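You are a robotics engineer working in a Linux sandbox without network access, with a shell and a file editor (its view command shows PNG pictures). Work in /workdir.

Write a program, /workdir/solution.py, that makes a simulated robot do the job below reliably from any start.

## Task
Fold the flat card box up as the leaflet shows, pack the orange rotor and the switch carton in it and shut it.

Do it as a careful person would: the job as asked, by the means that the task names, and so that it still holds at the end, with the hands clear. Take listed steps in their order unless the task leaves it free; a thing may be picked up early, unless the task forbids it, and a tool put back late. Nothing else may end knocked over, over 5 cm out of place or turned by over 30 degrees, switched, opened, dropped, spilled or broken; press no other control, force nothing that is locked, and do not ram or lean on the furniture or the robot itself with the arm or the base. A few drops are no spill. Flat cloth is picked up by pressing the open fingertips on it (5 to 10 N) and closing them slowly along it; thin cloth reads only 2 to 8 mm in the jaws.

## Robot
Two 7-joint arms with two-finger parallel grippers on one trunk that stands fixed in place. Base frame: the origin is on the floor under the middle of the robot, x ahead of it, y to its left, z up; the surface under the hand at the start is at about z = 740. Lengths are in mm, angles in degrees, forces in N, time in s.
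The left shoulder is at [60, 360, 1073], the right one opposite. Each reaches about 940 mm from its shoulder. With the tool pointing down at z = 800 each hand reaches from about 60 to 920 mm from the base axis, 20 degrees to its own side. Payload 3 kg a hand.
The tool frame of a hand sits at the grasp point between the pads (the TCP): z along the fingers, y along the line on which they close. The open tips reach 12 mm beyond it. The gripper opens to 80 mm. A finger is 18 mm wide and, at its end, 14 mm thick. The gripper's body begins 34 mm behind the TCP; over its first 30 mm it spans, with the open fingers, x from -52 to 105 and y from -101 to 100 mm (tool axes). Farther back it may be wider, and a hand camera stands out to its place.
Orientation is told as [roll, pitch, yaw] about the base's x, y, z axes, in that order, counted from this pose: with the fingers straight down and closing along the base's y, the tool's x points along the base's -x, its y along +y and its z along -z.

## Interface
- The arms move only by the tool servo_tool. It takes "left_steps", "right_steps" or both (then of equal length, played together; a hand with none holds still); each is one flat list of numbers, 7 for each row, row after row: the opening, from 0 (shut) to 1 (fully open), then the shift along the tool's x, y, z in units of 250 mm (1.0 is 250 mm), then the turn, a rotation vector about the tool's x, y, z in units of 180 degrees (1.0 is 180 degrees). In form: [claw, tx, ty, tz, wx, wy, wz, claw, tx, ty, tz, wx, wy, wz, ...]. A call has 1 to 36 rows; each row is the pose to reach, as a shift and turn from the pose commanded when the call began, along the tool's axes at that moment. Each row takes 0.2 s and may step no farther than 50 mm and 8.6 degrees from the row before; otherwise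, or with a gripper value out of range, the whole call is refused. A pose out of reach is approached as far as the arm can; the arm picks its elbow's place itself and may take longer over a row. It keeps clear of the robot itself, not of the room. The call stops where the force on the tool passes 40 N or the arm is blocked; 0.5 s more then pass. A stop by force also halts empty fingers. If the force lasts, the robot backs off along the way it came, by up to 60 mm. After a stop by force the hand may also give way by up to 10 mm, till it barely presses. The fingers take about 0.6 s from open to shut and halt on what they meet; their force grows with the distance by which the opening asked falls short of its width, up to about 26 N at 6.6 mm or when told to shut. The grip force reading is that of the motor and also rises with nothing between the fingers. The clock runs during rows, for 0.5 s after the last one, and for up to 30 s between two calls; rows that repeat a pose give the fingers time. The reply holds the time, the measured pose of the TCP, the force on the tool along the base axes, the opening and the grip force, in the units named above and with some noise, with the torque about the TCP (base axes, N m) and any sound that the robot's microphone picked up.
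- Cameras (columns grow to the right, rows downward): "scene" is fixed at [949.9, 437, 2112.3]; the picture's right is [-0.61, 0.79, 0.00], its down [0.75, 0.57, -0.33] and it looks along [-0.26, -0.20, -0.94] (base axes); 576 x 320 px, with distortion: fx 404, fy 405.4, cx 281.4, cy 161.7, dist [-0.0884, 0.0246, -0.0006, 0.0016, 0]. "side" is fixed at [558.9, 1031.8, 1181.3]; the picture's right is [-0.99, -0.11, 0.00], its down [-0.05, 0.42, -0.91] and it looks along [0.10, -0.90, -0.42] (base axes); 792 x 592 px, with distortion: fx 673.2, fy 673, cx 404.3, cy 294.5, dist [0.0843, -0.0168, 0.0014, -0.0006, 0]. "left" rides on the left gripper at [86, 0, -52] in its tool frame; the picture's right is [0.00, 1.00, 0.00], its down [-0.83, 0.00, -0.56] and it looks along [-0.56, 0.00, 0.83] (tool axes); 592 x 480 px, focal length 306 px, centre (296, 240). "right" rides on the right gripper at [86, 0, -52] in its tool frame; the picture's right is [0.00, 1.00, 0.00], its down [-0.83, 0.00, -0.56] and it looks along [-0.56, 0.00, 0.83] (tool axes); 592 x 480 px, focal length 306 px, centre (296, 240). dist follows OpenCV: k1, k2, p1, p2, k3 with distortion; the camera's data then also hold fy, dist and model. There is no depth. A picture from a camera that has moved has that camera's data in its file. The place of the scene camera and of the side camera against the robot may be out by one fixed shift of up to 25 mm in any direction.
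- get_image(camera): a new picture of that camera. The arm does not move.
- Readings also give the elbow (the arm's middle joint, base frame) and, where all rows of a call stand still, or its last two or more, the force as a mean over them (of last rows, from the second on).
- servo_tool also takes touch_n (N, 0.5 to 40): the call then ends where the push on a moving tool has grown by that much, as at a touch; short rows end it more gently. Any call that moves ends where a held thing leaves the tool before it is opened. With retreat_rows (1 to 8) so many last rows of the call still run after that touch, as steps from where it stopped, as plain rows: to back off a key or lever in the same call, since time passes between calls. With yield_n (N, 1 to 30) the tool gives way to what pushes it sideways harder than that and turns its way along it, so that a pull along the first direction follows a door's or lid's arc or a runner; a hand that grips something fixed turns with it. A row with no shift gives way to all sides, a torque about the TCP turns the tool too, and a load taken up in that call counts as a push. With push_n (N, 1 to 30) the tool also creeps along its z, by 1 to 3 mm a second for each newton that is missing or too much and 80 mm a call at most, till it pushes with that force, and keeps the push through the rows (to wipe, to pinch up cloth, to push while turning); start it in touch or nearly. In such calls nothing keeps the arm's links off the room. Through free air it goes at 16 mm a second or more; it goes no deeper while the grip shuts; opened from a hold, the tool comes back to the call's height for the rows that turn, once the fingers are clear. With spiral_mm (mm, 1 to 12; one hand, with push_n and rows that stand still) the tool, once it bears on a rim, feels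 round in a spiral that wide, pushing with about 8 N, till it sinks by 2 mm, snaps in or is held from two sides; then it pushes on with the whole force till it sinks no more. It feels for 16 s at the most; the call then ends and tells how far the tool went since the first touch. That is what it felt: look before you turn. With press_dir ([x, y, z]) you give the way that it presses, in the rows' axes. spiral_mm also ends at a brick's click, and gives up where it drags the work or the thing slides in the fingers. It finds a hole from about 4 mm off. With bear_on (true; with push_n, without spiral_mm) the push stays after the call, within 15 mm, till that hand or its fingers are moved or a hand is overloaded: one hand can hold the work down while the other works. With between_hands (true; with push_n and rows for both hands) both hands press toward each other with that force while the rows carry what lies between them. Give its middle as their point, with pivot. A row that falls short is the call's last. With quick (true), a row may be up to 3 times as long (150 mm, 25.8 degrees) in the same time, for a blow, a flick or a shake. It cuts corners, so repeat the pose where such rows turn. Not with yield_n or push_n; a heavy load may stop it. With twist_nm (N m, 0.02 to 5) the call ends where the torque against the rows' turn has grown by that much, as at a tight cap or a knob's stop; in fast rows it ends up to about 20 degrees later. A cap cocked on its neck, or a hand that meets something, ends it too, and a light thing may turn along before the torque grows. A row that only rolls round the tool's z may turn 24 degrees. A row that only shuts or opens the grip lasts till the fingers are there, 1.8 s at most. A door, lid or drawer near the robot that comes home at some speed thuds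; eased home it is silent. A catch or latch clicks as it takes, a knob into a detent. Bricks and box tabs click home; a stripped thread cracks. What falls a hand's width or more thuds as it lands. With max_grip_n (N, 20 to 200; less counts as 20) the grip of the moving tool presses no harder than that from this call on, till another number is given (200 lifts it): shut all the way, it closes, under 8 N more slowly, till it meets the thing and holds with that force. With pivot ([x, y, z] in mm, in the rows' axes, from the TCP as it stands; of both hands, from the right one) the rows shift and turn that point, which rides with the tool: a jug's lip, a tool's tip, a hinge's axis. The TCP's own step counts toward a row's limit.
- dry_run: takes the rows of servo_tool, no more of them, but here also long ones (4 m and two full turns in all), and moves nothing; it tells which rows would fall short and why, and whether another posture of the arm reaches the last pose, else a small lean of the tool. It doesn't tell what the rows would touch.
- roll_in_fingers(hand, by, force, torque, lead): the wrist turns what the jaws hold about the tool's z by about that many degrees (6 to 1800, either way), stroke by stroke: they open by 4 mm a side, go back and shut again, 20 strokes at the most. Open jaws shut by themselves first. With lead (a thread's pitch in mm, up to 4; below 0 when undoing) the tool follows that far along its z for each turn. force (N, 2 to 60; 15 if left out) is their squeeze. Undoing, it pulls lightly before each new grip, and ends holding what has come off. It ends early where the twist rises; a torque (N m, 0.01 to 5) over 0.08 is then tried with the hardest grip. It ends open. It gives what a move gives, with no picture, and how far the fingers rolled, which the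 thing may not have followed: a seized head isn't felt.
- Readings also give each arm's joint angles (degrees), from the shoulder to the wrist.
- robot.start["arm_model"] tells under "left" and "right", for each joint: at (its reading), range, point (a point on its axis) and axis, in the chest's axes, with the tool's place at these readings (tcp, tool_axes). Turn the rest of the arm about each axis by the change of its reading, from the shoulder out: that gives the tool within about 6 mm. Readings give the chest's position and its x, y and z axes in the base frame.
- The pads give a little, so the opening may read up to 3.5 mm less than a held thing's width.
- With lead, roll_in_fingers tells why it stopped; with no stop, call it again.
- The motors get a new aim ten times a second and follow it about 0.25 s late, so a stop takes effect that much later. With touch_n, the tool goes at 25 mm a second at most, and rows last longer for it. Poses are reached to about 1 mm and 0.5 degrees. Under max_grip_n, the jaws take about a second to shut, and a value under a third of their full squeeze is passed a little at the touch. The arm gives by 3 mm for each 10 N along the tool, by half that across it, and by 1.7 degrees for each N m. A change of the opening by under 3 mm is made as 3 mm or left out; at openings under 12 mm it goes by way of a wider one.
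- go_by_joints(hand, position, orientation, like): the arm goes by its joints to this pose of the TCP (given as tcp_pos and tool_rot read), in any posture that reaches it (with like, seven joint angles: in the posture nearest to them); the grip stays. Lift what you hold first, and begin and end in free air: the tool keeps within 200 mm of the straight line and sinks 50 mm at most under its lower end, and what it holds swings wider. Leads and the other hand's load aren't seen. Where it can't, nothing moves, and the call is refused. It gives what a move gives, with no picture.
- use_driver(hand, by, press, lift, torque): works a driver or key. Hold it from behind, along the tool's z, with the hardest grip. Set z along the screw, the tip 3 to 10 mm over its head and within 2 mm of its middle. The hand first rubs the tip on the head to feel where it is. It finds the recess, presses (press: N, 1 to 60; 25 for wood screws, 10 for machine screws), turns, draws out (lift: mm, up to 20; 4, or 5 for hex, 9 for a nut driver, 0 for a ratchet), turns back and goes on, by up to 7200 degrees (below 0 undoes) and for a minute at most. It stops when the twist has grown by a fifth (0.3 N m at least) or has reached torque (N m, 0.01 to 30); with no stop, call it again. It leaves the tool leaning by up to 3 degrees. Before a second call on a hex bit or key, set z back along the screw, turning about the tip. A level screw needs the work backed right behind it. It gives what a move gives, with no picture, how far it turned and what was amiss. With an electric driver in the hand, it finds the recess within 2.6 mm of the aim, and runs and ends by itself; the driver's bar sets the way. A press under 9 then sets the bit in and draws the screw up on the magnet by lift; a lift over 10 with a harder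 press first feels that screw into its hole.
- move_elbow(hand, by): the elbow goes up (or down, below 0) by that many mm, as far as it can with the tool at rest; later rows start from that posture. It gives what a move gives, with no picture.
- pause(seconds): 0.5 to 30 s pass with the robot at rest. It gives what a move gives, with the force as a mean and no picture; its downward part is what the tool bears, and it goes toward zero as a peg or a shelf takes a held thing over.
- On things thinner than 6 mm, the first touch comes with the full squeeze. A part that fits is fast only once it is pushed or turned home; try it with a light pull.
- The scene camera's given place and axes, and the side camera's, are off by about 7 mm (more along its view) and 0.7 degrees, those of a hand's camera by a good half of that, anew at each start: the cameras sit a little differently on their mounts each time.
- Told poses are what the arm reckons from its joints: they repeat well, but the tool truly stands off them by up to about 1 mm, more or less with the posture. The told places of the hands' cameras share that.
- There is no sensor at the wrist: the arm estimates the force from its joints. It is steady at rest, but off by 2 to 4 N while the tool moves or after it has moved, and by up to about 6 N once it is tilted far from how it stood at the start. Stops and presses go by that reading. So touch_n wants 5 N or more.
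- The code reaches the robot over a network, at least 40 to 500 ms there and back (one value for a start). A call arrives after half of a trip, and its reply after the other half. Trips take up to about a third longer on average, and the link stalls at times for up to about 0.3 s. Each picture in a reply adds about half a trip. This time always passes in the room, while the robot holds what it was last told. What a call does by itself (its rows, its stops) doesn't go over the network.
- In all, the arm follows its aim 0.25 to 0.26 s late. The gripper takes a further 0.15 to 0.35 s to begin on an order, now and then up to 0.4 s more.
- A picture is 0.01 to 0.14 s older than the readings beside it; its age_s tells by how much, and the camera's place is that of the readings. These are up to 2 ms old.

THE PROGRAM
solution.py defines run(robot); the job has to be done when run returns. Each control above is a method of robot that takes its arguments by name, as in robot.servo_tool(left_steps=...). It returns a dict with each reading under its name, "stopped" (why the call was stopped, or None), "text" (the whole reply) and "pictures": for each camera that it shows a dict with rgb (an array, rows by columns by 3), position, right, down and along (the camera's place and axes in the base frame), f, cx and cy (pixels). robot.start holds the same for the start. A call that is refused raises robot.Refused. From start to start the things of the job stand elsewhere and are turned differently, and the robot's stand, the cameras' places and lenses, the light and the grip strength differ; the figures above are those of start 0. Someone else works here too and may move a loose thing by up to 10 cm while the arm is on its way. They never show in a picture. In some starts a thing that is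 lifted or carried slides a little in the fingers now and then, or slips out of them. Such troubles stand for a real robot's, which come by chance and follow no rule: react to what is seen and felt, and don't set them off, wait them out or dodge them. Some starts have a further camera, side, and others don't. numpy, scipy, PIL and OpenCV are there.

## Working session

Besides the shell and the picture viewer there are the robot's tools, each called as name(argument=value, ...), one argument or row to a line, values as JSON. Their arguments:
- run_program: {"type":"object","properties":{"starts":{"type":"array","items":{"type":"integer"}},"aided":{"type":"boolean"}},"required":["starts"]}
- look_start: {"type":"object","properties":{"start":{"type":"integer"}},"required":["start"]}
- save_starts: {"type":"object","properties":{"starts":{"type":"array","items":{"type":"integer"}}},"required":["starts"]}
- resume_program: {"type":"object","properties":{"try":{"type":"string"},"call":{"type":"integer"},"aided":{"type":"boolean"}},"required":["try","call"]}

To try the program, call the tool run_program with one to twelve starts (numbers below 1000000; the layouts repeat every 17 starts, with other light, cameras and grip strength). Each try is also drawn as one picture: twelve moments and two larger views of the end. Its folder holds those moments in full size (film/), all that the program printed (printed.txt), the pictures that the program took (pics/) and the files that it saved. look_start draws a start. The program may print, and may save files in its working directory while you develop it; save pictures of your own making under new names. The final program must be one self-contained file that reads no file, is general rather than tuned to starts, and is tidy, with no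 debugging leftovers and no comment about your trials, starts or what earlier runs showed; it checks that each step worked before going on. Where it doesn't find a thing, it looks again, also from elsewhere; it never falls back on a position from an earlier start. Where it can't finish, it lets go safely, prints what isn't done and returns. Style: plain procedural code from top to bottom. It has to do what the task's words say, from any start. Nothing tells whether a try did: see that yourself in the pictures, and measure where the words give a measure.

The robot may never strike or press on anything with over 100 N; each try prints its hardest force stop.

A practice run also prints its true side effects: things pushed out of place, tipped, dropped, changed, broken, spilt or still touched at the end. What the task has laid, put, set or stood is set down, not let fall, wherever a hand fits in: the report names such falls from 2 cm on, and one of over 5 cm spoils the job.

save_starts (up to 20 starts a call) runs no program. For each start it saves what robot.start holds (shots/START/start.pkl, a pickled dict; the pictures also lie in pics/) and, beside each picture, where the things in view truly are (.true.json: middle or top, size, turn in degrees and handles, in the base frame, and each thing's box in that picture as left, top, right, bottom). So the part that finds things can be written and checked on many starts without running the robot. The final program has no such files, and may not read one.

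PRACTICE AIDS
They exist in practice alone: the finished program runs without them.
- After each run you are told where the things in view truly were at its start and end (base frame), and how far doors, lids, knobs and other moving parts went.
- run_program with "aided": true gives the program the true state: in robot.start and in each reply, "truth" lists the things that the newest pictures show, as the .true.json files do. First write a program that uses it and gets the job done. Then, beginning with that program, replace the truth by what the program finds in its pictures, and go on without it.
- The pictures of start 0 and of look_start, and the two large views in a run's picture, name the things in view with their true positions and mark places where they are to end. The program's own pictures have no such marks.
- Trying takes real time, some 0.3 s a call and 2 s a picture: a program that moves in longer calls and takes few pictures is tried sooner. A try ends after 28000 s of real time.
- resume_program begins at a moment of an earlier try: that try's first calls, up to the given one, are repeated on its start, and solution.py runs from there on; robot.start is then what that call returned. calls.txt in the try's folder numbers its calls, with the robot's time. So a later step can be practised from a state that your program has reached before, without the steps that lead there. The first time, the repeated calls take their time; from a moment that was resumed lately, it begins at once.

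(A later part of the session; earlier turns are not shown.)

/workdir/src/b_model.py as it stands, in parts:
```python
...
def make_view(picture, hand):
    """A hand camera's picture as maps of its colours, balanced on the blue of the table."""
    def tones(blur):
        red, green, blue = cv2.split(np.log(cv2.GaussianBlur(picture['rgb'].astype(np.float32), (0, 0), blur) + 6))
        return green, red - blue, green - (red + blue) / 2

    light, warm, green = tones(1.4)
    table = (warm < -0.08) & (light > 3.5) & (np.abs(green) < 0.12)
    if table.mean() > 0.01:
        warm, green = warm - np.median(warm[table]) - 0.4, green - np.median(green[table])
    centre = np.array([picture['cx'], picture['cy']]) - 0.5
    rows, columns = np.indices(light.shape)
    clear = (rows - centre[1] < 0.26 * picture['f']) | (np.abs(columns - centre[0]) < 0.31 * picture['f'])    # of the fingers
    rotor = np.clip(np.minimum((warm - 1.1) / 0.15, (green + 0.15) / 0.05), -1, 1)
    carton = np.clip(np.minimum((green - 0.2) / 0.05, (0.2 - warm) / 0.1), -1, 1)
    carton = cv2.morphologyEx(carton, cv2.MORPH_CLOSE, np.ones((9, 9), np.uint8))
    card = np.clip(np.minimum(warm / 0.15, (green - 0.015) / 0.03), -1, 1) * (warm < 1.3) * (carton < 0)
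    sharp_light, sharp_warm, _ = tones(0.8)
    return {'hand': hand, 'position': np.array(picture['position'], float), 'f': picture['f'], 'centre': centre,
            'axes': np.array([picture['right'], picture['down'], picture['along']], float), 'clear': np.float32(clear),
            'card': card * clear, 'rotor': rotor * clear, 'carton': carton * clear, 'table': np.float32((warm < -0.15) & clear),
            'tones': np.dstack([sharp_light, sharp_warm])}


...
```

```bash
cd /workdir; cat src/c_steps.py
```

```text
# ---------------------------------------------------------------- steps

def attempt(what, done, action, chains=(), loose=(), tries=3):
    """Do a step, and do it again until the cameras show that it has worked; see fit_box for chains and loose."""
    for _ in range(tries):
        if done():
            return
        try:
            action()
        except Trouble as trouble:
            print('%s: %s' % (what, trouble))
            log('TROUBLE', what, str(trouble)[:90]); st('trouble')  #dev
            let_go()
        look(chains, loose)
        stage(what)  #dev
    if not done():
        raise GiveUp(what)


def let_go():
    """Take the load off both hands and free what they pinch."""
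    go(**{hand: (measured(hand)[0] + 3 * Z, measured(hand)[1], min(80, opening(hand) + 14)) for hand in HANDS}, hold=4)


def hold_down(hand, u, v, lean=20, width=80):
    """Pin the card to the table with both fingertips."""
    move(hand, pose([u, v, 40], across(hand, lean), HEEL, width))
    press(hand, [u, v, 3], across(hand, lean), HEEL, 21)
    st('hold')  #dev


def drag_blank(x, y):
    """Slide the blank under the fingertips toward this place; with both hands, also square it to the robot."""
    spots, yaw = {'left': 240, 'right': -168}, 0
    if stretch(pose([0, spots['right'], 3], across('right', 10))) > 690:
        spots, yaw = {'left': 30}, S['box'][2]
        x += 240 * max(0, cos_sin(yaw)[1])
    go(**{'right': place([x, min(y, S['box'][1]) - 200, TABLE + 200], across('right')),
          **{hand: pose([0, v, 70], across(hand, 10), HEEL, 40) for hand, v in spots.items()}})
    for hand, v in spots.items():
        press(hand, [0, v, 3], across(hand, 10), HEEL, 11)
    st('drag0')  #dev
    tips = {hand: S['aim'][hand][0] + S['aim'][hand][1] @ HEEL for hand in spots}
    set_box(x, y, yaw)
    ends = {}
    for hand, v in spots.items():
        way = [0, v, 0] - in_box(tips[hand]) * [1, 1, 0]
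        height = tips[hand][2] - TABLE + 0.6 * way[0] / max(np.linalg.norm(way), 3)
        ends[hand] = pose([0, v, height] + np.clip(0.12 * way, -15, 15), across(hand, 10), HEEL)
    go(**ends, step=10, hold=2)
    st('drag1')  #dev
    go(**{hand: raised(hand, 28) for hand in spots}, step=5)


def blank_lies_at(x, y, slack=1):
    return np.all(np.abs(S['box'] - [x, y, 0]) < slack * np.array([8, 12, 2.5]))


def keep_in_place():
    """Bring the blank back if the folding has pushed it well away from where both hands reach it."""
    attempt('bringing the blank back', lambda: blank_lies_at(*S['work'], 2.5), lambda: drag_blank(*S['work']), tries=4)


def catch_edge(hand, at, outward, grip, step=3.0):
    """Slide a fingertip along the table against a flat panel's edge until it grips it.

    at(d, z) is the waypoint with the finger d outside the edge; returns the last d and z.
    """
    move(hand, at(8, 12), step=20)
    move(hand, at(8, 4), step=4, hold=1)
    sag = S['aim'][hand][0][2] - measured(hand)[0][2]
    move(hand, at(8, sag - 2), step=0.8, hold=1)
    table = sag - 2 + measured(hand)[0][2] - S['aim'][hand][0][2]
    d, z = 5.0, float(np.clip(table, -0.7, 1.5)) + sag - 0.8
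    move(hand, at(d, z), step=1.5, hold=1)
    tare(hand)
    st(' table %.1f sag %.1f' % (table, sag))  #dev
    for d in np.arange(2 - step, -13, -step):
        move(hand, at(d, z), step=1.5, hold=1)
        st(' creep d%.0f z%.1f' % (d, z))  #dev
        if force(hand) @ outward > grip and d < -2:
            break
    return d, z


def side_pose(hand, u, z, width=None):
    """The left hand works the far side, the right hand the near one."""
    sign, rot = SIGN[hand], across(hand, 20)
    return pose([sign * u, sign * 20, z], rot, flank(rot, -sign * U), width)


def lift_side(hand):
    """Start a side's crease: lift its edge by friction while the other hand pins the floor."""
    sign, other = SIGN[hand], HANDS[hand == 'left']
    go(**{other: [pose([-sign * 10, -sign * 45, z], across(other, 20), HEEL, 80) for z in (90, 40)],
          hand: [side_pose(hand, 149, z, 0) for z in (90, 25)]})
    hold_down(other, -sign * 10, -sign * 45)
    d, z = catch_edge(hand, lambda d, z: side_pose(hand, 145 + d, z), sign * U, 8)
    arc = []
    for a in (2, 4, 7, 10, 14, 18, 22, 26, 30, 35, 40, 45, 50, 55, 60, 65):
        c, s = cos_sin(a)
        arc.append(side_pose(hand, 91.5 + 53.5 * c + 1.5 * s + d * np.interp(a, [30, 70], [1, 0.6]),
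                             z + 53.5 * s - np.interp(a, [30, 70], [0, 3])))
    move(hand, arc, hold=1)
    st('a65')  #dev
    shift(hand, [sign * 35, 0, 3], step=6)


def crease_sides():
    """Push both sides over toward each other, well past upright, since they spring back."""
    def both(u, z, width=None):
        return {hand: side_pose(hand, u, z, width) for hand in HANDS}

    def arc(angles):
        points = []
        for a in angles:
            c, s = cos_sin(a)
            u, z = (53.5 * c, 53.5 * s - 10.5) if a <= 90 else (43 * c, 43 * s)
            points.append(both(91.5 + u + 1.5 * s - np.interp(a, [30, 60], [0, 2]), 1.5 + z - 1.5 * c))
        return {hand: [point[hand] for point in points] for hand in HANDS}

    go(**both(152, 90, 0))
    go(**both(152, 17), step=25)
    go(**both(140, 17), step=4)
    go(**arc([*range(35, 121, 5), 124, 128, 132, 136]), hold=12)
    st('q136')  #dev
    go(**arc(range(130, 89, -8)))
    go(**both(125, 46), step=8)


def ear_name(end, sign):
    return side_name(sign) + end + ' ear'


def fold_ear(end, sign):
    """Swing an ear inward, then pinch it flat against its side so that it stays square."""
    hand, squeeze = ('right', 23) if end == 'front' else ('left', 11)
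    sag = 27 * cos_sin(angle(side_name(sign) + 'side'))[0]

    def at(inward, beyond, width=56, z=21):
        return pose([sign * (91.5 - inward), SIGN[hand] * (83 + beyond), z], across(hand), width=width)

    if end == 'front':
        hold_down('left', 0, 165)
    else:
        hold_down('right', 0, -165, lean=8)
    if angle(ear_name(end, sign)) < 45:
        move(hand, at(-sag, 46, 80, 90))
        move(hand, [at(-sag, 46, 80), at(4, 46)], step=20, hold=1)
        move(hand, [at(35 + 46 * cos_sin(a)[1], 46 * cos_sin(a)[0]) for a in range(-20, 101, 10)], hold=1)
        st('swung')  #dev
        move(hand, [at(77, 66), at(7, 66)], step=20)
    else:
        move(hand, at(7, 66, z=90))
        move(hand, at(7, 66), step=25)
    move(hand, [at(7, 30), at(12, 10), at(10, -10), at(4, -22)], step=8, hold=1)
    move(hand, at(12, -28, 40), hold=2)
    move(hand, at(squeeze / 2 - 1.5, -30, squeeze), hold=4)
    st('pinch')  #dev
    move(hand, at(10, -28, 46), hold=3)
    move(hand, [at(10, -10, 46), at(10, 30, 46)], step=10)


def hold_sides_upright():
    """Press the back ears down and draw them together: that squares the sides and pins the box."""
    def at(z, width):
        return pose([0, 85, z], across('left', 17), width=width)

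    move('left', at(100, 80))
    move('left', at(70, 80), step=20, hold=2)
    tare('left')
    z = 55.0
    move('left', at(z, 80), step=2, hold=1)
    for width in (74, 68, 62, 56, 52):
        z += np.clip((force('left')[2] - 14) / 3.4, -3, 2)
        move('left', at(z, width), step=1.5, hold=3)
    bear('left', 22)
    st('ears held')  #dev


def behind(v, z, lean=0, width=0):
    """The right hand's leading finger pushes toward the lid with its back at this point."""
    return pose([0, v, z], along(lean), (0, width / 2 + (14 if width else 12), 12), width)


def astride(z, width, v=-88, lean=0):
    """The right hand stands over the front wall, its outer finger's pad on the wall's face."""
    return pose([0, v, z], along(lean), (0, -width / 2, 12), width)


def lift_front(flat):
    """Lift the free edge of the front strip by friction, get under it and push it upright."""
    def edge(a, push, drop, lean):
        c, s = cos_sin(np.cumsum([a, a / 2, a / 2]))
        lengths = [53.1, 6.9, 51.5]
        return behind(-86.5 - c @ lengths - 1.5 * s[2] + push, 1.5 + s @ lengths - 1.5 * c[2] + drop, lean)

    if flat:
        d, z = catch_edge('right', lambda d, z: behind(-198 - d, z, -2), -V, 5, step=2)
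        move('right', [edge(a, -d, z, -2 if a < 17 else 0) for a in (1, 2, 4, 6, 8, 10, 12, 14, 16, 19, 22, 25, 28, 31, 34)], hold=1)
        st('t34')  #dev
        move('right', [edge(a, -d * (a - 10) / 24, z, 0) for a in range(30, 9, -4)], hold=1)
    move('right', behind(-208, 22))
    move('right', [behind(-208, 5), behind(-198, 6), behind(-194, 10)], step=5, hold=1)
    move('right', [edge(a, 3, -12, min(8, a / 3)) for a in (10, 13, 16, 20, 24, 28, 32, 36, 40, 43, 46)], hold=1)
    st('t46')  #dev


def roll_front_over():
    """Open the jaws behind the upright strip and roll its inner wall over the ears."""
    def over(a, radius, lean):
        return behind(*(np.array([0, -85.5, 54.6]) + radius * ray(a) + 1.5 * ray(a + 90))[1:], lean, 42)

    move('right', [behind(-115, 92, 8, width) for width in np.repeat(range(0, 43, 7), 2)], step=8, hold=2)
    bear('left', 22)
    move('right', [behind(-100, 96, 10, 42), over(80, 43, 12)], step=8, hold=1)
    move('right', [over(65, 43, 16), over(45, 43, 22), over(25, 45, 26)], step=5, hold=1)
    st('psi25')  #dev


def gather_front():
    """Bring a front wall that was rolled over before, and has sprung back, between the jaws."""
    move('right', astride(100, 80, -145, 30))
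    move('right', astride(30, 80, -140, 30), step=15)
    move('right', [astride(1.5 + 45 * cos_sin(a)[1], 80, -88 - 45 * cos_sin(a)[0], 30) for a in range(40, 91, 10)], step=8, hold=1)
    move('right', [astride(46, width, -89, 26) for width in np.repeat(range(77, 41, -7), 2)], hold=1)
    st('gathered')  #dev


def lock_tabs():
    """Slide down astride the double wall and close it under the palm until its tabs click home."""
    bear('left', 18)
    move('right', [astride(46, 42, -89, 20), astride(43, 42, -88, 14), astride(37, 42, -87.5, 8)], step=3, hold=1)
    for z, width, lean in ((30, 38, 4), (24, 30, 0), (15, 27, 0)):
        move('right', astride(z, width, -87, lean), step=3, hold=2)
        st('B z%d w%d' % (z, width))  #dev
    shift('left', [0, 0, 30], step=4)
    shift('left', [0, 60, 30])
    for z, width in ((14, 22), (14, 17), (13, 13), (8, 13)):
        move('right', astride(z, width, -87), step=3, hold=3)
        st('B z%d w%d' % (z, width))  #dev
    for width in (7.5, 6, 8.5, 5):
        for z, jaws in ((15, 13), (15, width), (0, width), (1, 13), (-1, 13)):
            if S['clicks'] < 2:
                move('right', pose([0, -81, z], DOWN, width=jaws), step=2, hold=4)
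                st('z%d w%.1f' % (z, jaws))  #dev
    if S['clicks'] >= 2:
        set_jaws('right', 16, hold=4)
        move('right', pose([0, -81, 0], DOWN), step=2, hold=3)
        st('palm 0')  #dev
    move('right', pose([0, -81, 16], DOWN), step=4)
    set_jaws('right', 70, hold=4)


def fold_front():
    S['clicks'] = 0
    bend = angle('front wall') + angle('wall top') + angle('inner wall')
    go(left=pose([0, 85, 110], across('left', 17), width=80), right=behind(-202, 130))
    hold_sides_upright()
    if bend < 100:
        lift_front(bend < 14)
        roll_front_over()
    else:
        gather_front()
    lock_tabs()


def front_is_locked():
    """The double wall stands square, and its tabs were heard to click home."""
    return abs(angle('front wall') - 90) < 8 and abs(angle('wall top') + angle('inner wall') - 180) < 25 and S['clicks'] > 0


def fold_over(rot, tip, crease, outward, top, rest):
    """Fold a 45 mm panel of the lid from its rest angle to top, with the left hand's shut fingers."""
    def at(out, z):
        return pose(np.asarray(crease) + out * outward + z * Z, rot, tip, 0)

    def by_edge(a, push, z):
        c, s = cos_sin(a)
        return at(45 * c + 1.5 * s + push, z + 45 * s)

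    def by_face(a):
        c, s = cos_sin(a)
        radius = np.interp(a, [60, 100], [38, 36])
        if a <= 90:
            return at(45 * c + 1.5 * s - np.interp(a, [30, 70, 90], [4, 2, 0]), max(1, 45 * s - 45 + radius))
        return at(radius * c + 1.5 * s, 1.5 + radius * s - 1.5 * c)

    move('left', at(49, 90))
    if rest < 8:
        d, z = catch_edge('left', lambda d, z: at(45 + d, z), outward, 7)
        move('left', [by_edge(a, d, z) for a in (2, 4, 7, 10, 14, 18, 22, 26, 30)], hold=1)
        st('a30')  #dev
        move('left', [by_edge(24, d / 2, z), by_edge(18, 0, z), by_edge(12, 6, z)], hold=1)
        rest = 9
    low = max(1.0, 45 * cos_sin(rest)[1] - 7)
    move('left', [at(50, low + 4), at(49, low)], step=20)
    move('left', by_face(rest), step=3, hold=1)
    move('left', [by_face(a) for a in [*np.arange(rest + 3, min(top, 90), 5), *np.arange(top, 90, -8)[::-1], top]], hold=3)
    st('top')  #dev
    if top > 90:
        move('left', [by_face(a) for a in np.linspace(top - 10, 80, 6)])
    shift('left', 30 * outward, step=8)
    move('left', raised('left', 110))


def lid_hold_lean():
    """The least lean with which the right hand reaches the lid over the tray, or None."""
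    leans = [lean for lean in range(18, 25, 2) if stretch(pose([0, 162, 3], across('right', lean), HEEL)) < 699]
    return leans[0] if leans else None


def tray_is_in_reach():
    return lid_hold_lean() and abs(S['box'][2]) < 6 and abs(S['box'][0] - S['work'][0]) < 20


def slide_tray():
    """Pull the tray by its front wall to where both hands reach the lid."""
    x, y = S['work']
    reachable = SHOULDER['right'][1] + np.sqrt(770 ** 2 - (x - SHOULDER['right'][0]) ** 2) - 102
    go(left=pose([0, 230, 190], across('left')), right=pose([0, -83, 120], DOWN, width=36))
    move('right', pose([0, -83, 24], DOWN), step=20)
    set_jaws('right', 0, hold=5)
    set_box(x, min(y, reachable), 0)
    move('right', pose([0, -83, 24], DOWN), step=8, hold=2)
    set_jaws('right', 30)


def hold_lid(rot):
    lean = lid_hold_lean() or 26
    go(left=pose([0, 340, 130], rot, width=0), right=pose([0, 162, 130], across('right', lean), HEEL, 50))
    hold_down('right', 0, 162, lean, 50)


def fold_wing(sign):
    rot = across('left', 20)
    hold_lid(rot)
    fold_over(rot, flank(rot, -sign * U), [sign * 87, 270, 0], sign * U, 172, angle(side_name(sign) + 'wing'))


def fold_flap():
    """The flap is creased only a little past square: its spring is what keeps the lid shut."""
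    rest = angle('flap')
    hold_lid(across('left', 10))
    if rest < 25:
        move('left', pose([0, 370, 110], across('left')))
        fold_over(DOWN, (0, -12, 12), [0, 302.4, 0], V, 70, rest)
        move('left', pose([0, 370, 110], across('left', 10)))
        rest = 34
    fold_over(across('left', 10), TOE, [0, 302.4, 0], V, 108, rest)


def on_lid(wall, lid, distance, outside=1.5):
    """Point on the lid's outer face, this far from its crease, at these two hinge angles."""
    return np.array([0, 86.5, 1.5]) + 53 * ray(wall) + distance * ray(wall + lid) + outside * ray(wall + lid - 90)


def hold_front():
    """Pin the tray by the top of its front wall, leaning clear of the lid."""
    move('right', pose([0, -84, 100], across('right', 45), HEEL, 0))
    press('right', [0, -84, 56], across('right', 45), HEEL, 20)
    st('anchor')  #dev


def raise_back_wall():
    """Pinch the flap and swing the lid up by it, so that the back wall's crease holds it off the table."""
    def at(wall, lid, flap, radius=24, width=0, aside=0):
        a = wall + lid + flap
        return pose(on_lid(wall, lid, 162.9, 0) + radius * ray(a) + aside * ray(a - 90), along(a - 90), width=width)

    move('left', pose([0, 330, 170], across('left'), width=36))
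    hold_front()
    move('left', at(0, 0, 70, 110, 36, 4))
    move('left', at(0, 0, 70, 24, 36, 4), step=15)
    move('left', at(0, 0, 70), hold=4)
    st('pinch')  #dev
    move('left', [at(a, min(a / 2, 4), np.interp(a, [0, 40, 78], [70, 45, 36])) for a in [*range(3, 31, 3), *range(33, 79, 5)]], hold=2)
    st('lifted')  #dev
    move('left', [at(a, 0, np.interp(a, [30, 70], [50, 40])) for a in range(70, 29, -8)], hold=1)
    move('left', at(30, 0, 50, width=36), hold=3)
    move('left', at(30, 0, 50, 80, 36), step=15)
    st('free')  #dev


def shut_lid():
    """Swing the lid over with the left hand, bend the flap in with the right, and press the lid home."""
    def under(wall, lid, distance, lean=48, width=0):
        return pose(on_lid(wall, lid, distance), along(-lean), (0, -width / 2 - (14 if width else 12), 12), width)

    def astride_corner(a, gap=0):
        lean = 188 - a
        distance = (80 * cos_sin(lean)[0] - 1.5 - gap + 1.5 * cos_sin(a)[1]) / -cos_sin(a)[0]
        return pose(on_lid(90, a - 90, distance), along(-lean), (0, -40, 12), 80)

    def on_flap(a, flap, radius, off=0):
        off += 1.5 + 9 * abs(cos_sin(a + flap - 215)[1])
        return pose(on_lid(90, a - 90, 162.9, 0) + radius * ray(a + flap) + off * ray(a + flap - 90), across('right', 35), width=0)

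    rest = angle('back wall') - 4
    move('left', pose([0, 350, 210], across('left'), width=0))
    hold_front()
    move('left', pose([0, 370, 200], along(-30)))
    move('left', [under(rest, 0, 215), under(rest, 0, 154)], step=15)
    st('under')  #dev
    swing = ((26, 0, 153), (34, 1, 152), (42, 2, 151), (50, 5, 148), (65, 10, 140), (80, 15, 125), (88, 20, 105), (90, 28, 90))
    move('left', [under(*point) for point in swing if point[0] > rest + 2], step=8, hold=1)
    st('up')  #dev
    move('left', [under(90, 28, 90, 48, width) for width in range(10, 81, 10)], step=8, hold=1)
    move('left', [under(90, 38, 86, 48, 80), under(90, 44, 86, 45, 80)], step=8, hold=1)
    shift('right', [0, 0, 18], step=3, hold=2)
    shift('right', [0, -70, 10], step=15)
    move('left', [astride_corner(a, 2) for a in (140, 145, 150, 155)], step=4, hold=1)
    st('clamp')  #dev
    move('right', [pose([0, -150, 150], across('right', 35)), on_flap(155, 50, 33, 15)], step=20)
    move('right', [on_flap(155, flap, 33) for flap in range(55, 116, 10)], step=3, hold=1)
    st('f105')  #dev
    tare('left')
    for a, flap, radius in ((159, 116, 33), (163, 115, 31), (166, 113, 25), (168, 109, 20)):
        go(left=astride_corner(a), right=on_flap(a, flap, radius), step=2, hold=1)
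        st('g%d' % a)  #dev
    shift('right', [0, -15, 4], step=3)
    shift('right', [0, -80, 20])
    for a in (172, 176, 180):
        move('left', astride_corner(a), step=2, hold=1)
        st('g%d' % a)  #dev
        if force('left')[2] > 15:
            raise Trouble('the lid does not go down')
    shift('left', [0, 8, 15], step=2, hold=2)


def lid_is_shut():
    return abs(angle('back wall') - 90) < 8 and abs(angle('back wall') + angle('lid') - 180) < 5


def fold_tray():
    sides = ('near side', 'far side')
    ears = tuple(ear_name(end, sign) for end in ('front', 'back') for sign in (1, -1))
    front = ('front wall', 'wall top', 'inner wall')
    for hand in HANDS:
        name = side_name(SIGN[hand]) + 'side'
        attempt('lifting the ' + name, lambda: angle(name) > 18, lambda: lift_side(hand), [[name]])
    attempt('creasing the sides', lambda: min(map(angle, sides)) > 65, crease_sides, [[name] for name in sides])
    for end, sign in itertools.product(('front', 'back'), (1, -1)):
        name = ear_name(end, sign)
        keep_in_place()
        attempt('folding the ' + name, lambda: 76 < angle(name), lambda: fold_ear(end, sign), [[name]], sides)
    keep_in_place()
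    attempt('folding and locking the front wall', front_is_locked, fold_front, [front], sides + ears)
    S['model'][[HINGE[name] for name in sides + ears + front]] = 89.5


def fold_lid():
    if angle('flap') < 44:  #dev
        attempt('sliding the tray within reach', tray_is_in_reach, slide_tray)  #undent
    for sign in (1, -1):
        name = side_name(sign) + 'wing'
        attempt('folding the ' + name, lambda: angle(name) > 83, lambda: fold_wing(sign), [[name]])
    if angle('back wall') < 16:  #dev
        attempt('folding the flap', lambda: angle('flap') > 44, fold_flap, [['flap']])  #undent
    attempt('raising the back wall', lambda: angle('back wall') > 16, raise_back_wall, [['back wall']], ['lid', 'flap'])
```

```bash
cd /workdir; cat /tmp/t5.py; cat dev/vis.py; cat dev/L dev/D; nproc; free -g
```

```text
exec(open('/workdir/dev/vis.py').read())
LAY=eval(re.search(r'LAY = (.*)',open('src/z_dev.py').read()).group(1)); ims=[]
for t in ['061_start0','061_start2','061_start3','061_start5','061_start9','061_start14','058_start11']:
    R=records(t); vs=[view(r) for r in R[1:3]]; t0=time.time(); S['model']=np.zeros(29); S['items']={}
    m=search_box(vs,S['model']); S['model']=m; out=''
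    for n,k,o,per in (('rotor','orange rotor',45,90),('carton','switch carton',0,180)):
        q=spot_item(n,vs); T=R[2]['items'][k]
        if q is None: out+=' %s NONE'%n; continue
        S['items'][n]=q; d=q-[*T['centre'][:2],T['yaw']+o]; d[2]=(d[2]+per/2)%per-per/2; out+=' %s'%d
    map_table(vs); ims.append(np.uint8(np.clip(S['margins']*3+(S['margins']>0)*60,0,255))[::-1,::-1])
    print(t,m[:3]-R[2]['box'],box_shows(vs,m),out,S['edge'],min(LAY.items(),key=lambda kv:np.hypot(kv[0][0]-m[0],kv[0][1]-m[1]))[1],'%.1fs'%(time.time()-t0))
ims.append(ims[0]*0); cv2.imwrite('dev/m.png',np.vstack([np.hstack(ims[:4]),np.hstack(ims[4:])]))
import pickle
for t,n,r,m in pickle.load(open('/tmp/items.pkl','rb')):
    S['model']=m; q=spot_item(n,[view(r)]); k,o,per={'rotor':('orange rotor',45,90),'carton':('switch carton',0,180)}[n]; T=r['items'][k]
    if q is None: print(n[0],'NONE',r['file'],end='; '); continue
    d=q-[*T['centre'][:2],T['yaw']+o]; d[2]=(d[2]+per/2)%per-per/2; print(n[0],d,end='; ')
# harness for the vision code
import sys,json,glob,re,time,numpy as np,cv2
cv2.setNumThreads(1)
sys.path.insert(0,'/workdir/dev'); from ortho import load
np.set_printoptions(precision=1,suppress=True,linewidth=200)
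G={}; exec(open('/workdir/src/a_core.py').read()+open('/workdir/src/b_model.py').read(),G)
globals().update({k:v for k,v in G.items() if not k.startswith('__')})
def records(t):
    d='/workdir/runs/'+t; fs=[f[:-4] for f in sorted(glob.glob(d+'/pics/*.png')) if '/000_' not in f]
    R=[json.loads(l) for l in open(d+'/truth.jsonl')]; assert len(fs)==len(R),(len(fs),len(R))
    st={int(re.search(r'#(\d+)',l).group(1)):l.split()[0] for l in open(d+'/log.txt') if '#' in l}
    for f,r in zip(fs,R): r['file']=f; r['stage']=st.get(r['call'])
    return R
def view(r): 
    p=load(r['file']); v=make_view(p,r['cam']); v['rgb']=p['rgb']; return v
def truth_model(r,base=None):
    m=np.zeros(29) if base is None else base.copy(); m[:3]=r['box']
    for k,a in r['angles'].items(): m[HINGE[k]]=a
    return m
def draw(v,m,sc=1.5):
    im=cv2.resize(np.uint8(255*(v['rgb'][:,:,::-1]/255.)**.7),None,fx=sc,fy=sc,interpolation=cv2.INTER_CUBIC)
    for p in marks_in_view(v,m,panel_frames(m))[2]: cv2.circle(im,tuple(np.int32(((p+.5)*sc-.5)*16)),14,(0,255,0),-1,cv2.LINE_AA,4)
    return im
#!/bin/bash
# L [run]: stage logs of all tries of a run
n=${1:-$(ls /workdir/runs | tail -1 | cut -c1-3)}
for d in /workdir/runs/${n}_*; do echo "# $(basename $d)"; cat $d/log.txt | sed 's/  */ /g; s/-0\.0/0/g'; done
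#!/bin/bash
# D try from to : detail lines between call numbers
awk -v a=$2 -v b=$3 '{if(match($0,/#[0-9]+/)) n=substr($0,RSTART+1,RLENGTH-1)+0; if(n>=a&&n<=b) print}' /workdir/runs/$1/detail.txt | sed 's/ t=[0-9]*//; s/  */ /g' | cut -c1-${4:-140}
2
               total        used        free      shared  buff/cache   available
Mem:               3           0           3           0           0           3
Swap:              0           0           0
```

```bash
cd /workdir; ls shots | tr '\n' ' '; sed -i 's/rotor = np.clip(np.minimum((warm - 1.1) \/ 0.15, (green + 0.15) \/ 0.05), -1, 1)/rotor = np.clip(np.minimum((warm - 0.85) \/ 0.15, (green + 0.15) \/ 0.05), -1, 1)/' src/b_model.py; grep -n "rotor = np" src/b_model.py; python3 /tmp/t5.py
```

```text
0 1 10 11 12 13 14 15 16 2 3 4 5 6 7 8 9 110:    rotor = np.clip(np.minimum((warm - 0.85) / 0.15, (green + 0.15) / 0.05), -1, 1)
061_start0 [-1.   0.2  1.2] True  [-1.   4.2  0. ] [ 0.9  2.1 -1. ] 504.0 (468, -255) 1.8s
061_start2 [-0.4  3.4 -0.4] True  [-0.4  1.2  1. ] [ 1.8 -0.2  0. ] 452.0 (457, -250) 1.9s
061_start3 [-2.6  2.7  0.1] True  [-0.3 -1.1  0. ] [-4.9 -1.2 -2. ] 500.0 (514, -196) 1.8s
061_start5 [4.3 1.1 1. ] True  [2. 6. 1.] [5.4 0.8 0. ] 504.0 (510, -289) 1.9s
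061_start9 [ 1.  -3.3 -0.7] True  [-1.4 -1.   1. ] [ 2.6 -2.5  0. ] 504.0 (503, -345) 1.9s
061_start14 [-1.2 -1.7  0.8] True  [-0.3  1.5 -1. ] [8.7 3.6 1. ] 348.0 (360, -290) 1.8s
058_start11 [ 0.5  1.2 -0. ] True  [-1.3  2.6 -1. ] [-0.8  1.2  0. ] 356.0 (350, -310) 1.8s
c [ 1.9 -0.5  0. ]; r [ 0.6 -0.1  1. ]; r [-0.9  1.3  0. ]; c [-0.3  0.9  0. ]; c [-0.1  0.1  0. ]; r [-0.9  0.8  0. ]; r [-0.3  0.1  3. ]; r [0.7 0.5 1. ]; c [ 1.6 -0.1  0. ]; r [-0.1  0.3  1. ]; r [-0.2  0.1  0. ]; r [-0.  1.  1.]; r [-0.1 -0.3  0. ]; r [-0.3 -0.3 -1. ]; c [ 0. -0. -1.]; c [-0.2  0.7  0. ]; r [-1.2  1.2  0. ]; c [-0.3 -0.1  0. ]; r [-1.2  1.1  0. ]; 
```

```bash
cd /workdir; ./mk vision
```

```text
(no output)
```

run_program(
  starts=[21,23,24,25],
  aided=true,
)

```text
start 21: the program ran to its end; ended at 68 s after 55 calls; force stops 0; side effects: none; picture: runs/064_start21/film.png
truly, at the start (base frame, mm): flat card box middle [605.0, 74.0, 741.0], turned -17.0 degrees; orange rotor middle [829.0, -150.0, 749.0], turned 31.0 degrees; flat card box inside top [606.0, 76.0, 743.0], turned -17.0 degrees; switch carton middle [595.0, -194.0, 749.0], turned -22.0 degrees; flat card box left back ear middle [525.0, 216.0, 741.0], turned to 0.0 degrees (shut 90.0, open 0.0); flat card box left side middle [492.0, 108.0, 741.0], turned to 0.0 degrees (shut 90.0, open 0.0); flat card box back wall middle [638.0, 183.0, 741.0], turned to -0.0 degrees (shut 90.0, open 0.0); flat card box left lid wing middle [567.0, 320.0, 741.0], turned to 0.0 degrees (shut 90.0, open 0.0); flat card box lid middle [669.0, 286.0, 741.0], turned to 0.0 degrees (shut 90.0, open 0.0); flat card box left front ear middle [460.0, 1.0, 741.0], turned to -0.0 degrees (shut 90.0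, open 0.0); flat card box front wall middle [572.0, -34.0, 741.0], turned to -0.0 degrees (shut 90.0, open 0.0); flat card box right back ear middle [751.0, 148.0, 741.0], turned to 0.0 degrees (shut 90.0, open 0.0); flat card box right side middle [718.0, 40.0, 741.0], turned to 0.0 degrees (shut 90.0, open 0.0); flat card box inner wall middle [555.0, -91.0, 741.0], turned to -0.0 degrees (shut 90.0, open 0.0); flat card box wall top middle [564.0, -63.0, 741.0], turned to -0.0 degrees (shut 90.0, open 0.0); flat card box right lid wing middle [773.0, 258.0, 741.0], turned to 0.0 degrees (shut 90.0, open 0.0)
truly, at the end (base frame, mm): flat card box middle [493.0, 139.0, 742.0], turned 0.0 degrees; orange rotor middle [829.0, -150.0, 749.0], turned 31.0 degrees; flat card box inside top [493.0, 141.0, 743.0], turned 0.0 degrees; switch carton middle [595.0, -194.0, 749.0], turned -22.0 degrees; flat card box front wall middle [494.0, 26.0, 742.0], turned to 0.0 degrees (shut 90.0, open 0.0); flat card box wall top middle [494.0, -4.0, 742.0], turned to -0.0 degrees (shut 90.0, open 0.0); flat card box lid middle [492.0, 360.0, 741.0], turned to 0.0 degrees (shut 90.0, open 0.0); flat card box left front ear middle [376.0, 26.0, 742.0], turned to 0.0 degrees (shut 90.0, open 0.0); flat card box left lid wing middle [384.0, 363.0, 742.0], turned to 0.0 degrees (shut 90.0, open 0.0); flat card box inner wall middle [494.0, -34.0, 741.0], turned to 0.0 degrees (shut 90.0, open 0.0); flat card box lid flap middle [491.0, 464.0, 742.0], turned to 0.0 degrees (shut 90.0, open 0.0); flat card box left side middle [375.0, 138.0, 742.0], turned to 0.0 degrees (shut 90.0, open 0.0); flat card box back wall middle [492.0, 252.0, 741.0], turned to -0.0 degrees (shut 90.0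, open 0.0); flat card box left back ear middle [374.0, 251.0, 742.0], turned to 0.0 degrees (shut 90.0, open 0.0); flat card box right lid wing middle [599.0, 364.0, 742.0], turned to 0.0 degrees (shut 90.0, open 0.0); flat card box right front ear middle [612.0, 27.0, 742.0], turned to 0.0 degrees (shut 90.0, open 0.0)
truly, parts that move: flat card box left back ear turns from 90 (shut) to 0 (open) degrees: 0 at the start, 0 to 0 on the way, 0 at the end; flat card box left side turns from 90 (shut) to 0 (open) degrees: 0 at the start, 0 to 0 on the way, 0 at the end; flat card box back wall turns from 90 (shut) to 0 (open) degrees: -0 at the start, -0 to -0 on the way, -0 at the end; flat card box left lid wing turns from 90 (shut) to 0 (open) degrees: 0 at the start, 0 to 0 on the way, 0 at the end; flat card box lid turns from 90 (shut) to 0 (open) degrees: 0 at the start, 0 to 0 on the way, 0 at the end; flat card box left front ear turns from 90 (shut) to 0 (open) degrees: -0 at the start, -0 to -0 on the way, 0 at the end; flat card box front wall turns from 90 (shut) to 0 (open) degrees: -0 at the start, -0 to -0 on the way, 0 at the end; flat card box right back ear turns from 90 (shut) to 0 (open) degrees: 0 at the start, 0 to 0 on the way, 0 at the end
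Not done: measuring the blank, and all that follows it.

start 23: the program ran to its end; ended at 688 s after 410 calls; force stops 0; side effects: none; picture: runs/064_start23/film.png
truly, at the start (base frame, mm): flat card box middle [696.0, 204.0, 741.0], turned 1.0 degrees; orange rotor middle [760.0, -114.0, 749.0], turned -116.0 degrees; flat card box inside top [696.0, 205.0, 743.0], turned 1.0 degrees; switch carton middle [602.0, -73.0, 749.0], turned -101.0 degrees; flat card box left back ear middle [577.0, 314.0, 741.0], turned to 0.0 degrees (shut 90.0, open 0.0); flat card box left side middle [578.0, 202.0, 741.0], turned to 0.0 degrees (shut 90.0, open 0.0); flat card box left lid wing middle [585.0, 427.0, 741.0], turned to 0.0 degrees (shut 90.0, open 0.0); flat card box left front ear middle [580.0, 89.0, 741.0], turned to -0.0 degrees (shut 90.0, open 0.0); flat card box back wall middle [695.0, 317.0, 741.0], turned to -0.0 degrees (shut 90.0, open 0.0); flat card box inner wall middle [699.0, 31.0, 741.0], turned to -0.0 degrees (shut 90.0, open 0.0); flat card box wall top middle [699.0, 61.0, 741.0], turned to -0.0 degrees (shut 90.0, open 0.0); flat card box lid middle [693.0, 425.0, 741.0], turned to 0.0 degrees (shut 90.0, open 0.0); flat card box front wall middle [698.0, 90.0, 741.0], turned to -0.0 degrees (shut 90.0, open 0.0); flat card box right back ear middle [813.0, 318.0, 741.0], turned to 0.0 degrees (shut 90.0, open 0.0); flat card box right side middle [815.0, 206.0, 741.0], turned to 0.0 degrees (shut 90.0, open 0.0); flat card box lid flap middle [691.0, 528.0, 741.0], turned to 0.0 degrees (shut 90.0, open 0.0)
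truly, at the end (base frame, mm): flat card box middle [595.0, 89.0, 741.0], turned -1.0 degrees; orange rotor middle [630.0, 115.0, 752.0], turned -46.0 degrees; flat card box inside top [595.0, 91.0, 743.0], turned -1.0 degrees; switch carton middle [554.0, 69.0, 752.0], turned -90.0 degrees; flat card box wall top middle [594.0, 6.0, 795.0], turned to 82.2 degrees (shut 90.0, open 0.0); flat card box front wall middle [594.0, 2.0, 768.0], turned to 89.5 degrees (shut 90.0, open 0.0); flat card box inner wall middle [594.0, 9.0, 769.0], turned to 97.0 degrees (shut 90.0, open 0.0); flat card box lid flap middle [594.0, 14.0, 768.0], turned to 86.0 degrees (shut 90.0, open 0.0); flat card box left front ear middle [531.0, 6.0, 768.0], turned to 89.6 degrees (shut 90.0, open 0.0); flat card box right front ear middle [656.0, 5.0, 768.0], turned to 89.6 degrees (shut 90.0, open 0.0); flat card box lid middle [595.0, 96.0, 792.0], turned to 93.8 degrees (shut 90.0, open 0.0); flat card box left lid wing middle [508.0, 94.0, 772.0], turned to 91.2 degrees (shut 90.0, open 0.0); flat card box right lid wing middle [681.0, 92.0, 772.0], turned to 91.0 degrees (shut 90.0, open 0.0); flat card box left side middle [503.0, 90.0, 768.0], turned to 89.5 degrees (shut 90.0, open 0.0); flat card box right side middle [686.0, 88.0, 768.0], turned to 89.5 degrees (shut 90.0, open 0.0); flat card box back wall middle [596.0, 177.0, 768.0], turned to 87.7 degrees (shut 90.0, open 0.0)
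truly, parts that move: flat card box left back ear turns from 90 (shut) to 0 (open) degrees: 0 at the start, -1.4 to 168.9 on the way, 89.8 at the end; flat card box left side turns from 90 (shut) to 0 (open) degrees: 0 at the start, -0.1 to 135.5 on the way, 89.5 at the end; flat card box left lid wing turns from 90 (shut) to 0 (open) degrees: 0 at the start, -0.1 to 172 on the way, 91.2 at the end; flat card box left front ear turns from 90 (shut) to 0 (open) degrees: -0 at the start, -1.4 to 154.6 on the way, 89.6 at the end; flat card box back wall turns from 90 (shut) to 0 (open) degrees: -0 at the start, -0.2 to 90.5 on the way, 87.7 at the end; flat card box inner wall turns from 90 (shut) to 0 (open) degrees: -0 at the start, -0 to 108.7 on the way, 97 at the end; flat card box wall top turns from 90 (shut) to 0 (open) degrees: -0 at the start, -0.2 to 98.1 on the way, 82.2 at the end; flat card box lid turns from 90 (shut) to 0 (open) degrees: 0 at the start, -0.6 to 93.8 on the way, 93.8 at the end
The box is folded, packed and shut.

start 24: the program ran to its end; ended at 702 s after 383 calls; force stops 0; side effects: none; picture: runs/064_start24/film.png
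truly, at the start (base frame, mm): flat card box middle [670.0, 100.0, 741.0], turned 1.0 degrees; orange rotor middle [851.0, -262.0, 749.0], turned 47.0 degrees; flat card box inside top [670.0, 102.0, 743.0], turned 1.0 degrees; switch carton middle [685.0, -197.0, 749.0], turned -79.0 degrees; flat card box left back ear middle [551.0, 212.0, 741.0], turned to 0.0 degrees (shut 90.0, open 0.0); flat card box left side middle [552.0, 99.0, 741.0], turned to 0.0 degrees (shut 90.0, open 0.0); flat card box left lid wing middle [560.0, 324.0, 741.0], turned to 0.0 degrees (shut 90.0, open 0.0); flat card box back wall middle [669.0, 214.0, 741.0], turned to -0.0 degrees (shut 90.0, open 0.0); flat card box left front ear middle [554.0, -13.0, 741.0], turned to -0.0 degrees (shut 90.0, open 0.0); flat card box lid middle [668.0, 322.0, 741.0], turned to 0.0 degrees (shut 90.0, open 0.0); flat card box inner wall middle [672.0, -72.0, 741.0], turned to -0.0 degrees (shut 90.0, open 0.0); flat card box front wall middle [672.0, -13.0, 741.0], turned to -0.0 degrees (shut 90.0, open 0.0); flat card box wall top middle [672.0, -43.0, 741.0], turned to -0.0 degrees (shut 90.0, open 0.0); flat card box lid flap middle [666.0, 425.0, 741.0], turned to 0.0 degrees (shut 90.0, open 0.0); flat card box right back ear middle [787.0, 214.0, 741.0], turned to 0.0 degrees (shut 90.0, open 0.0); flat card box right side middle [788.0, 102.0, 741.0], turned to 0.0 degrees (shut 90.0, open 0.0)
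truly, at the end (base frame, mm): flat card box middle [599.0, 82.0, 741.0], turned -1.0 degrees; orange rotor middle [635.0, 111.0, 752.0], turned 133.0 degrees; flat card box inside top [599.0, 84.0, 743.0], turned -1.0 degrees; switch carton middle [558.0, 63.0, 752.0], turned -91.0 degrees; flat card box wall top middle [598.0, -1.0, 795.0], turned to 82.9 degrees (shut 90.0, open 0.0); flat card box front wall middle [598.0, -5.0, 768.0], turned to 89.5 degrees (shut 90.0, open 0.0); flat card box inner wall middle [598.0, 2.0, 769.0], turned to 96.2 degrees (shut 90.0, open 0.0); flat card box lid flap middle [598.0, 7.0, 770.0], turned to 86.5 degrees (shut 90.0, open 0.0); flat card box right front ear middle [660.0, -2.0, 768.0], turned to 89.6 degrees (shut 90.0, open 0.0); flat card box left front ear middle [535.0, -1.0, 768.0], turned to 89.6 degrees (shut 90.0, open 0.0); flat card box lid middle [599.0, 89.0, 793.0], turned to 93.3 degrees (shut 90.0, open 0.0); flat card box right lid wing middle [685.0, 85.0, 772.0], turned to 91.7 degrees (shut 90.0, open 0.0); flat card box left lid wing middle [512.0, 87.0, 772.0], turned to 91.1 degrees (shut 90.0, open 0.0); flat card box right side middle [690.0, 81.0, 768.0], turned to 89.6 degrees (shut 90.0, open 0.0); flat card box left side middle [507.0, 83.0, 768.0], turned to 89.6 degrees (shut 90.0, open 0.0); flat card box back wall middle [600.0, 170.0, 768.0], turned to 87.7 degrees (shut 90.0, open 0.0)
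truly, parts that move: flat card box left back ear turns from 90 (shut) to 0 (open) degrees: 0 at the start, -3.2 to 168.5 on the way, 89.5 at the end; flat card box left side turns from 90 (shut) to 0 (open) degrees: 0 at the start, -0.1 to 136.8 on the way, 89.6 at the end; flat card box left lid wing turns from 90 (shut) to 0 (open) degrees: 0 at the start, 0 to 170.8 on the way, 91.1 at the end; flat card box back wall turns from 90 (shut) to 0 (open) degrees: -0 at the start, -0.2 to 90.5 on the way, 87.7 at the end; flat card box left front ear turns from 90 (shut) to 0 (open) degrees: -0 at the start, -3.1 to 153.1 on the way, 89.6 at the end; flat card box lid turns from 90 (shut) to 0 (open) degrees: 0 at the start, 0 to 93.3 on the way, 93.3 at the end; flat card box inner wall turns from 90 (shut) to 0 (open) degrees: -0 at the start, -1.4 to 109 on the way, 96.2 at the end; flat card box front wall turns from 90 (shut) to 0 (open) degrees: -0 at the start, -0 to 90.5 on the way, 89.5 at the end
The box is folded, packed and shut.

start 25: the program ran to its end; ended at 432 s after 246 calls; force stops 1, the hardest at 50 N; side effects: none; picture: runs/064_start25/film.png
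truly, at the start (base frame, mm): flat card box middle [570.0, 187.0, 741.0], turned 2.0 degrees; orange rotor middle [781.0, -156.0, 749.0], turned -28.0 degrees; flat card box inside top [570.0, 188.0, 743.0], turned 2.0 degrees; switch carton middle [544.0, -175.0, 749.0], turned -119.0 degrees; flat card box back wall middle [566.0, 300.0, 741.0], turned to -0.0 degrees (shut 90.0, open 0.0); flat card box left back ear middle [448.0, 295.0, 741.0], turned to 0.0 degrees (shut 90.0, open 0.0); flat card box left side middle [452.0, 182.0, 741.0], turned to 0.0 degrees (shut 90.0, open 0.0); flat card box lid middle [562.0, 408.0, 741.0], turned to 0.0 degrees (shut 90.0, open 0.0); flat card box left lid wing middle [454.0, 407.0, 741.0], turned to 0.0 degrees (shut 90.0, open 0.0); flat card box right back ear middle [684.0, 304.0, 741.0], turned to 0.0 degrees (shut 90.0, open 0.0); flat card box right side middle [688.0, 191.0, 741.0], turned to 0.0 degrees (shut 90.0, open 0.0); flat card box right lid wing middle [669.0, 415.0, 741.0], turned to 0.0 degrees (shut 90.0, open 0.0); flat card box front wall middle [575.0, 74.0, 741.0], turned to -0.0 degrees (shut 90.0, open 0.0); flat card box inner wall middle [577.0, 14.0, 741.0], turned to -0.0 degrees (shut 90.0, open 0.0); flat card box left front ear middle [457.0, 70.0, 741.0], turned to -0.0 degrees (shut 90.0, open 0.0); flat card box lid flap middle [557.0, 511.0, 741.0], turned to 0.0 degrees (shut 90.0, open 0.0)
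truly, at the end (base frame, mm): flat card box middle [454.0, 150.0, 742.0], turned 3.0 degrees; orange rotor middle [781.0, -156.0, 749.0], turned -28.0 degrees; flat card box inside top [454.0, 151.0, 743.0], turned 3.0 degrees; switch carton middle [544.0, -175.0, 749.0], turned -119.0 degrees; flat card box left back ear middle [387.0, 229.0, 769.0], turned to 90.5 degrees (shut 90.0, open 0.0); flat card box right back ear middle [512.0, 237.0, 769.0], turned to 88.5 degrees (shut 90.0, open 0.0); flat card box left lid wing middle [335.0, 368.0, 742.0], turned to 0.2 degrees (shut 90.0, open 0.0); flat card box back wall middle [448.0, 263.0, 742.0], turned to -0.0 degrees (shut 90.0, open 0.0); flat card box lid middle [442.0, 371.0, 741.0], turned to 0.0 degrees (shut 90.0, open 0.0); flat card box right lid wing middle [529.0, 379.0, 762.0], turned to 90.1 degrees (shut 90.0, open 0.0); flat card box lid flap middle [437.0, 474.0, 742.0], turned to 0.2 degrees (shut 90.0, open 0.0); flat card box left side middle [362.0, 145.0, 768.0], turned to 88.8 degrees (shut 90.0, open 0.0); flat card box right side middle [546.0, 155.0, 768.0], turned to 88.8 degrees (shut 90.0, open 0.0); flat card box wall top middle [458.0, 66.0, 795.0], turned to 81.2 degrees (shut 90.0, open 0.0); flat card box inner wall middle [458.0, 70.0, 769.0], turned to 97.9 degrees (shut 90.0, open 0.0); flat card box front wall middle [458.0, 63.0, 768.0], turned to 89.5 degrees (shut 90.0, open 0.0)
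truly, parts that move: flat card box back wall turns from 90 (shut) to 0 (open) degrees: -0 at the start, -0.3 to 0.8 on the way, -0 at the end; flat card box left back ear turns from 90 (shut) to 0 (open) degrees: 0 at the start, -2.3 to 168.8 on the way, 90.5 at the end; flat card box left side turns from 90 (shut) to 0 (open) degrees: 0 at the start, -0.1 to 136.2 on the way, 88.8 at the end; flat card box lid turns from 90 (shut) to 0 (open) degrees: 0 at the start, -0.1 to 0.1 on the way, 0 at the end; flat card box left lid wing turns from 90 (shut) to 0 (open) degrees: 0 at the start, 0 to 0.2 on the way, 0.2 at the end; flat card box right back ear turns from 90 (shut) to 0 (open) degrees: 0 at the start, -0.6 to 168.4 on the way, 88.5 at the end; flat card box right side turns from 90 (shut) to 0 (open) degrees: 0 at the start, 0 to 134.7 on the way, 88.8 at the end; flat card box right lid wing turns from 90 (shut) to 0 (open) degrees: 0 at the start, 0 to 168.9 on the way, 90.1 at the end
folding the near wing: a pose is out of reach
folding the near wing: a pose is out of reach
Not done: stopped in row 3 (right hand): the force on the tool passed its limit at 50 N (the readings are from after the stop); the commanded pose is now the measured one, and all that follows it.
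```

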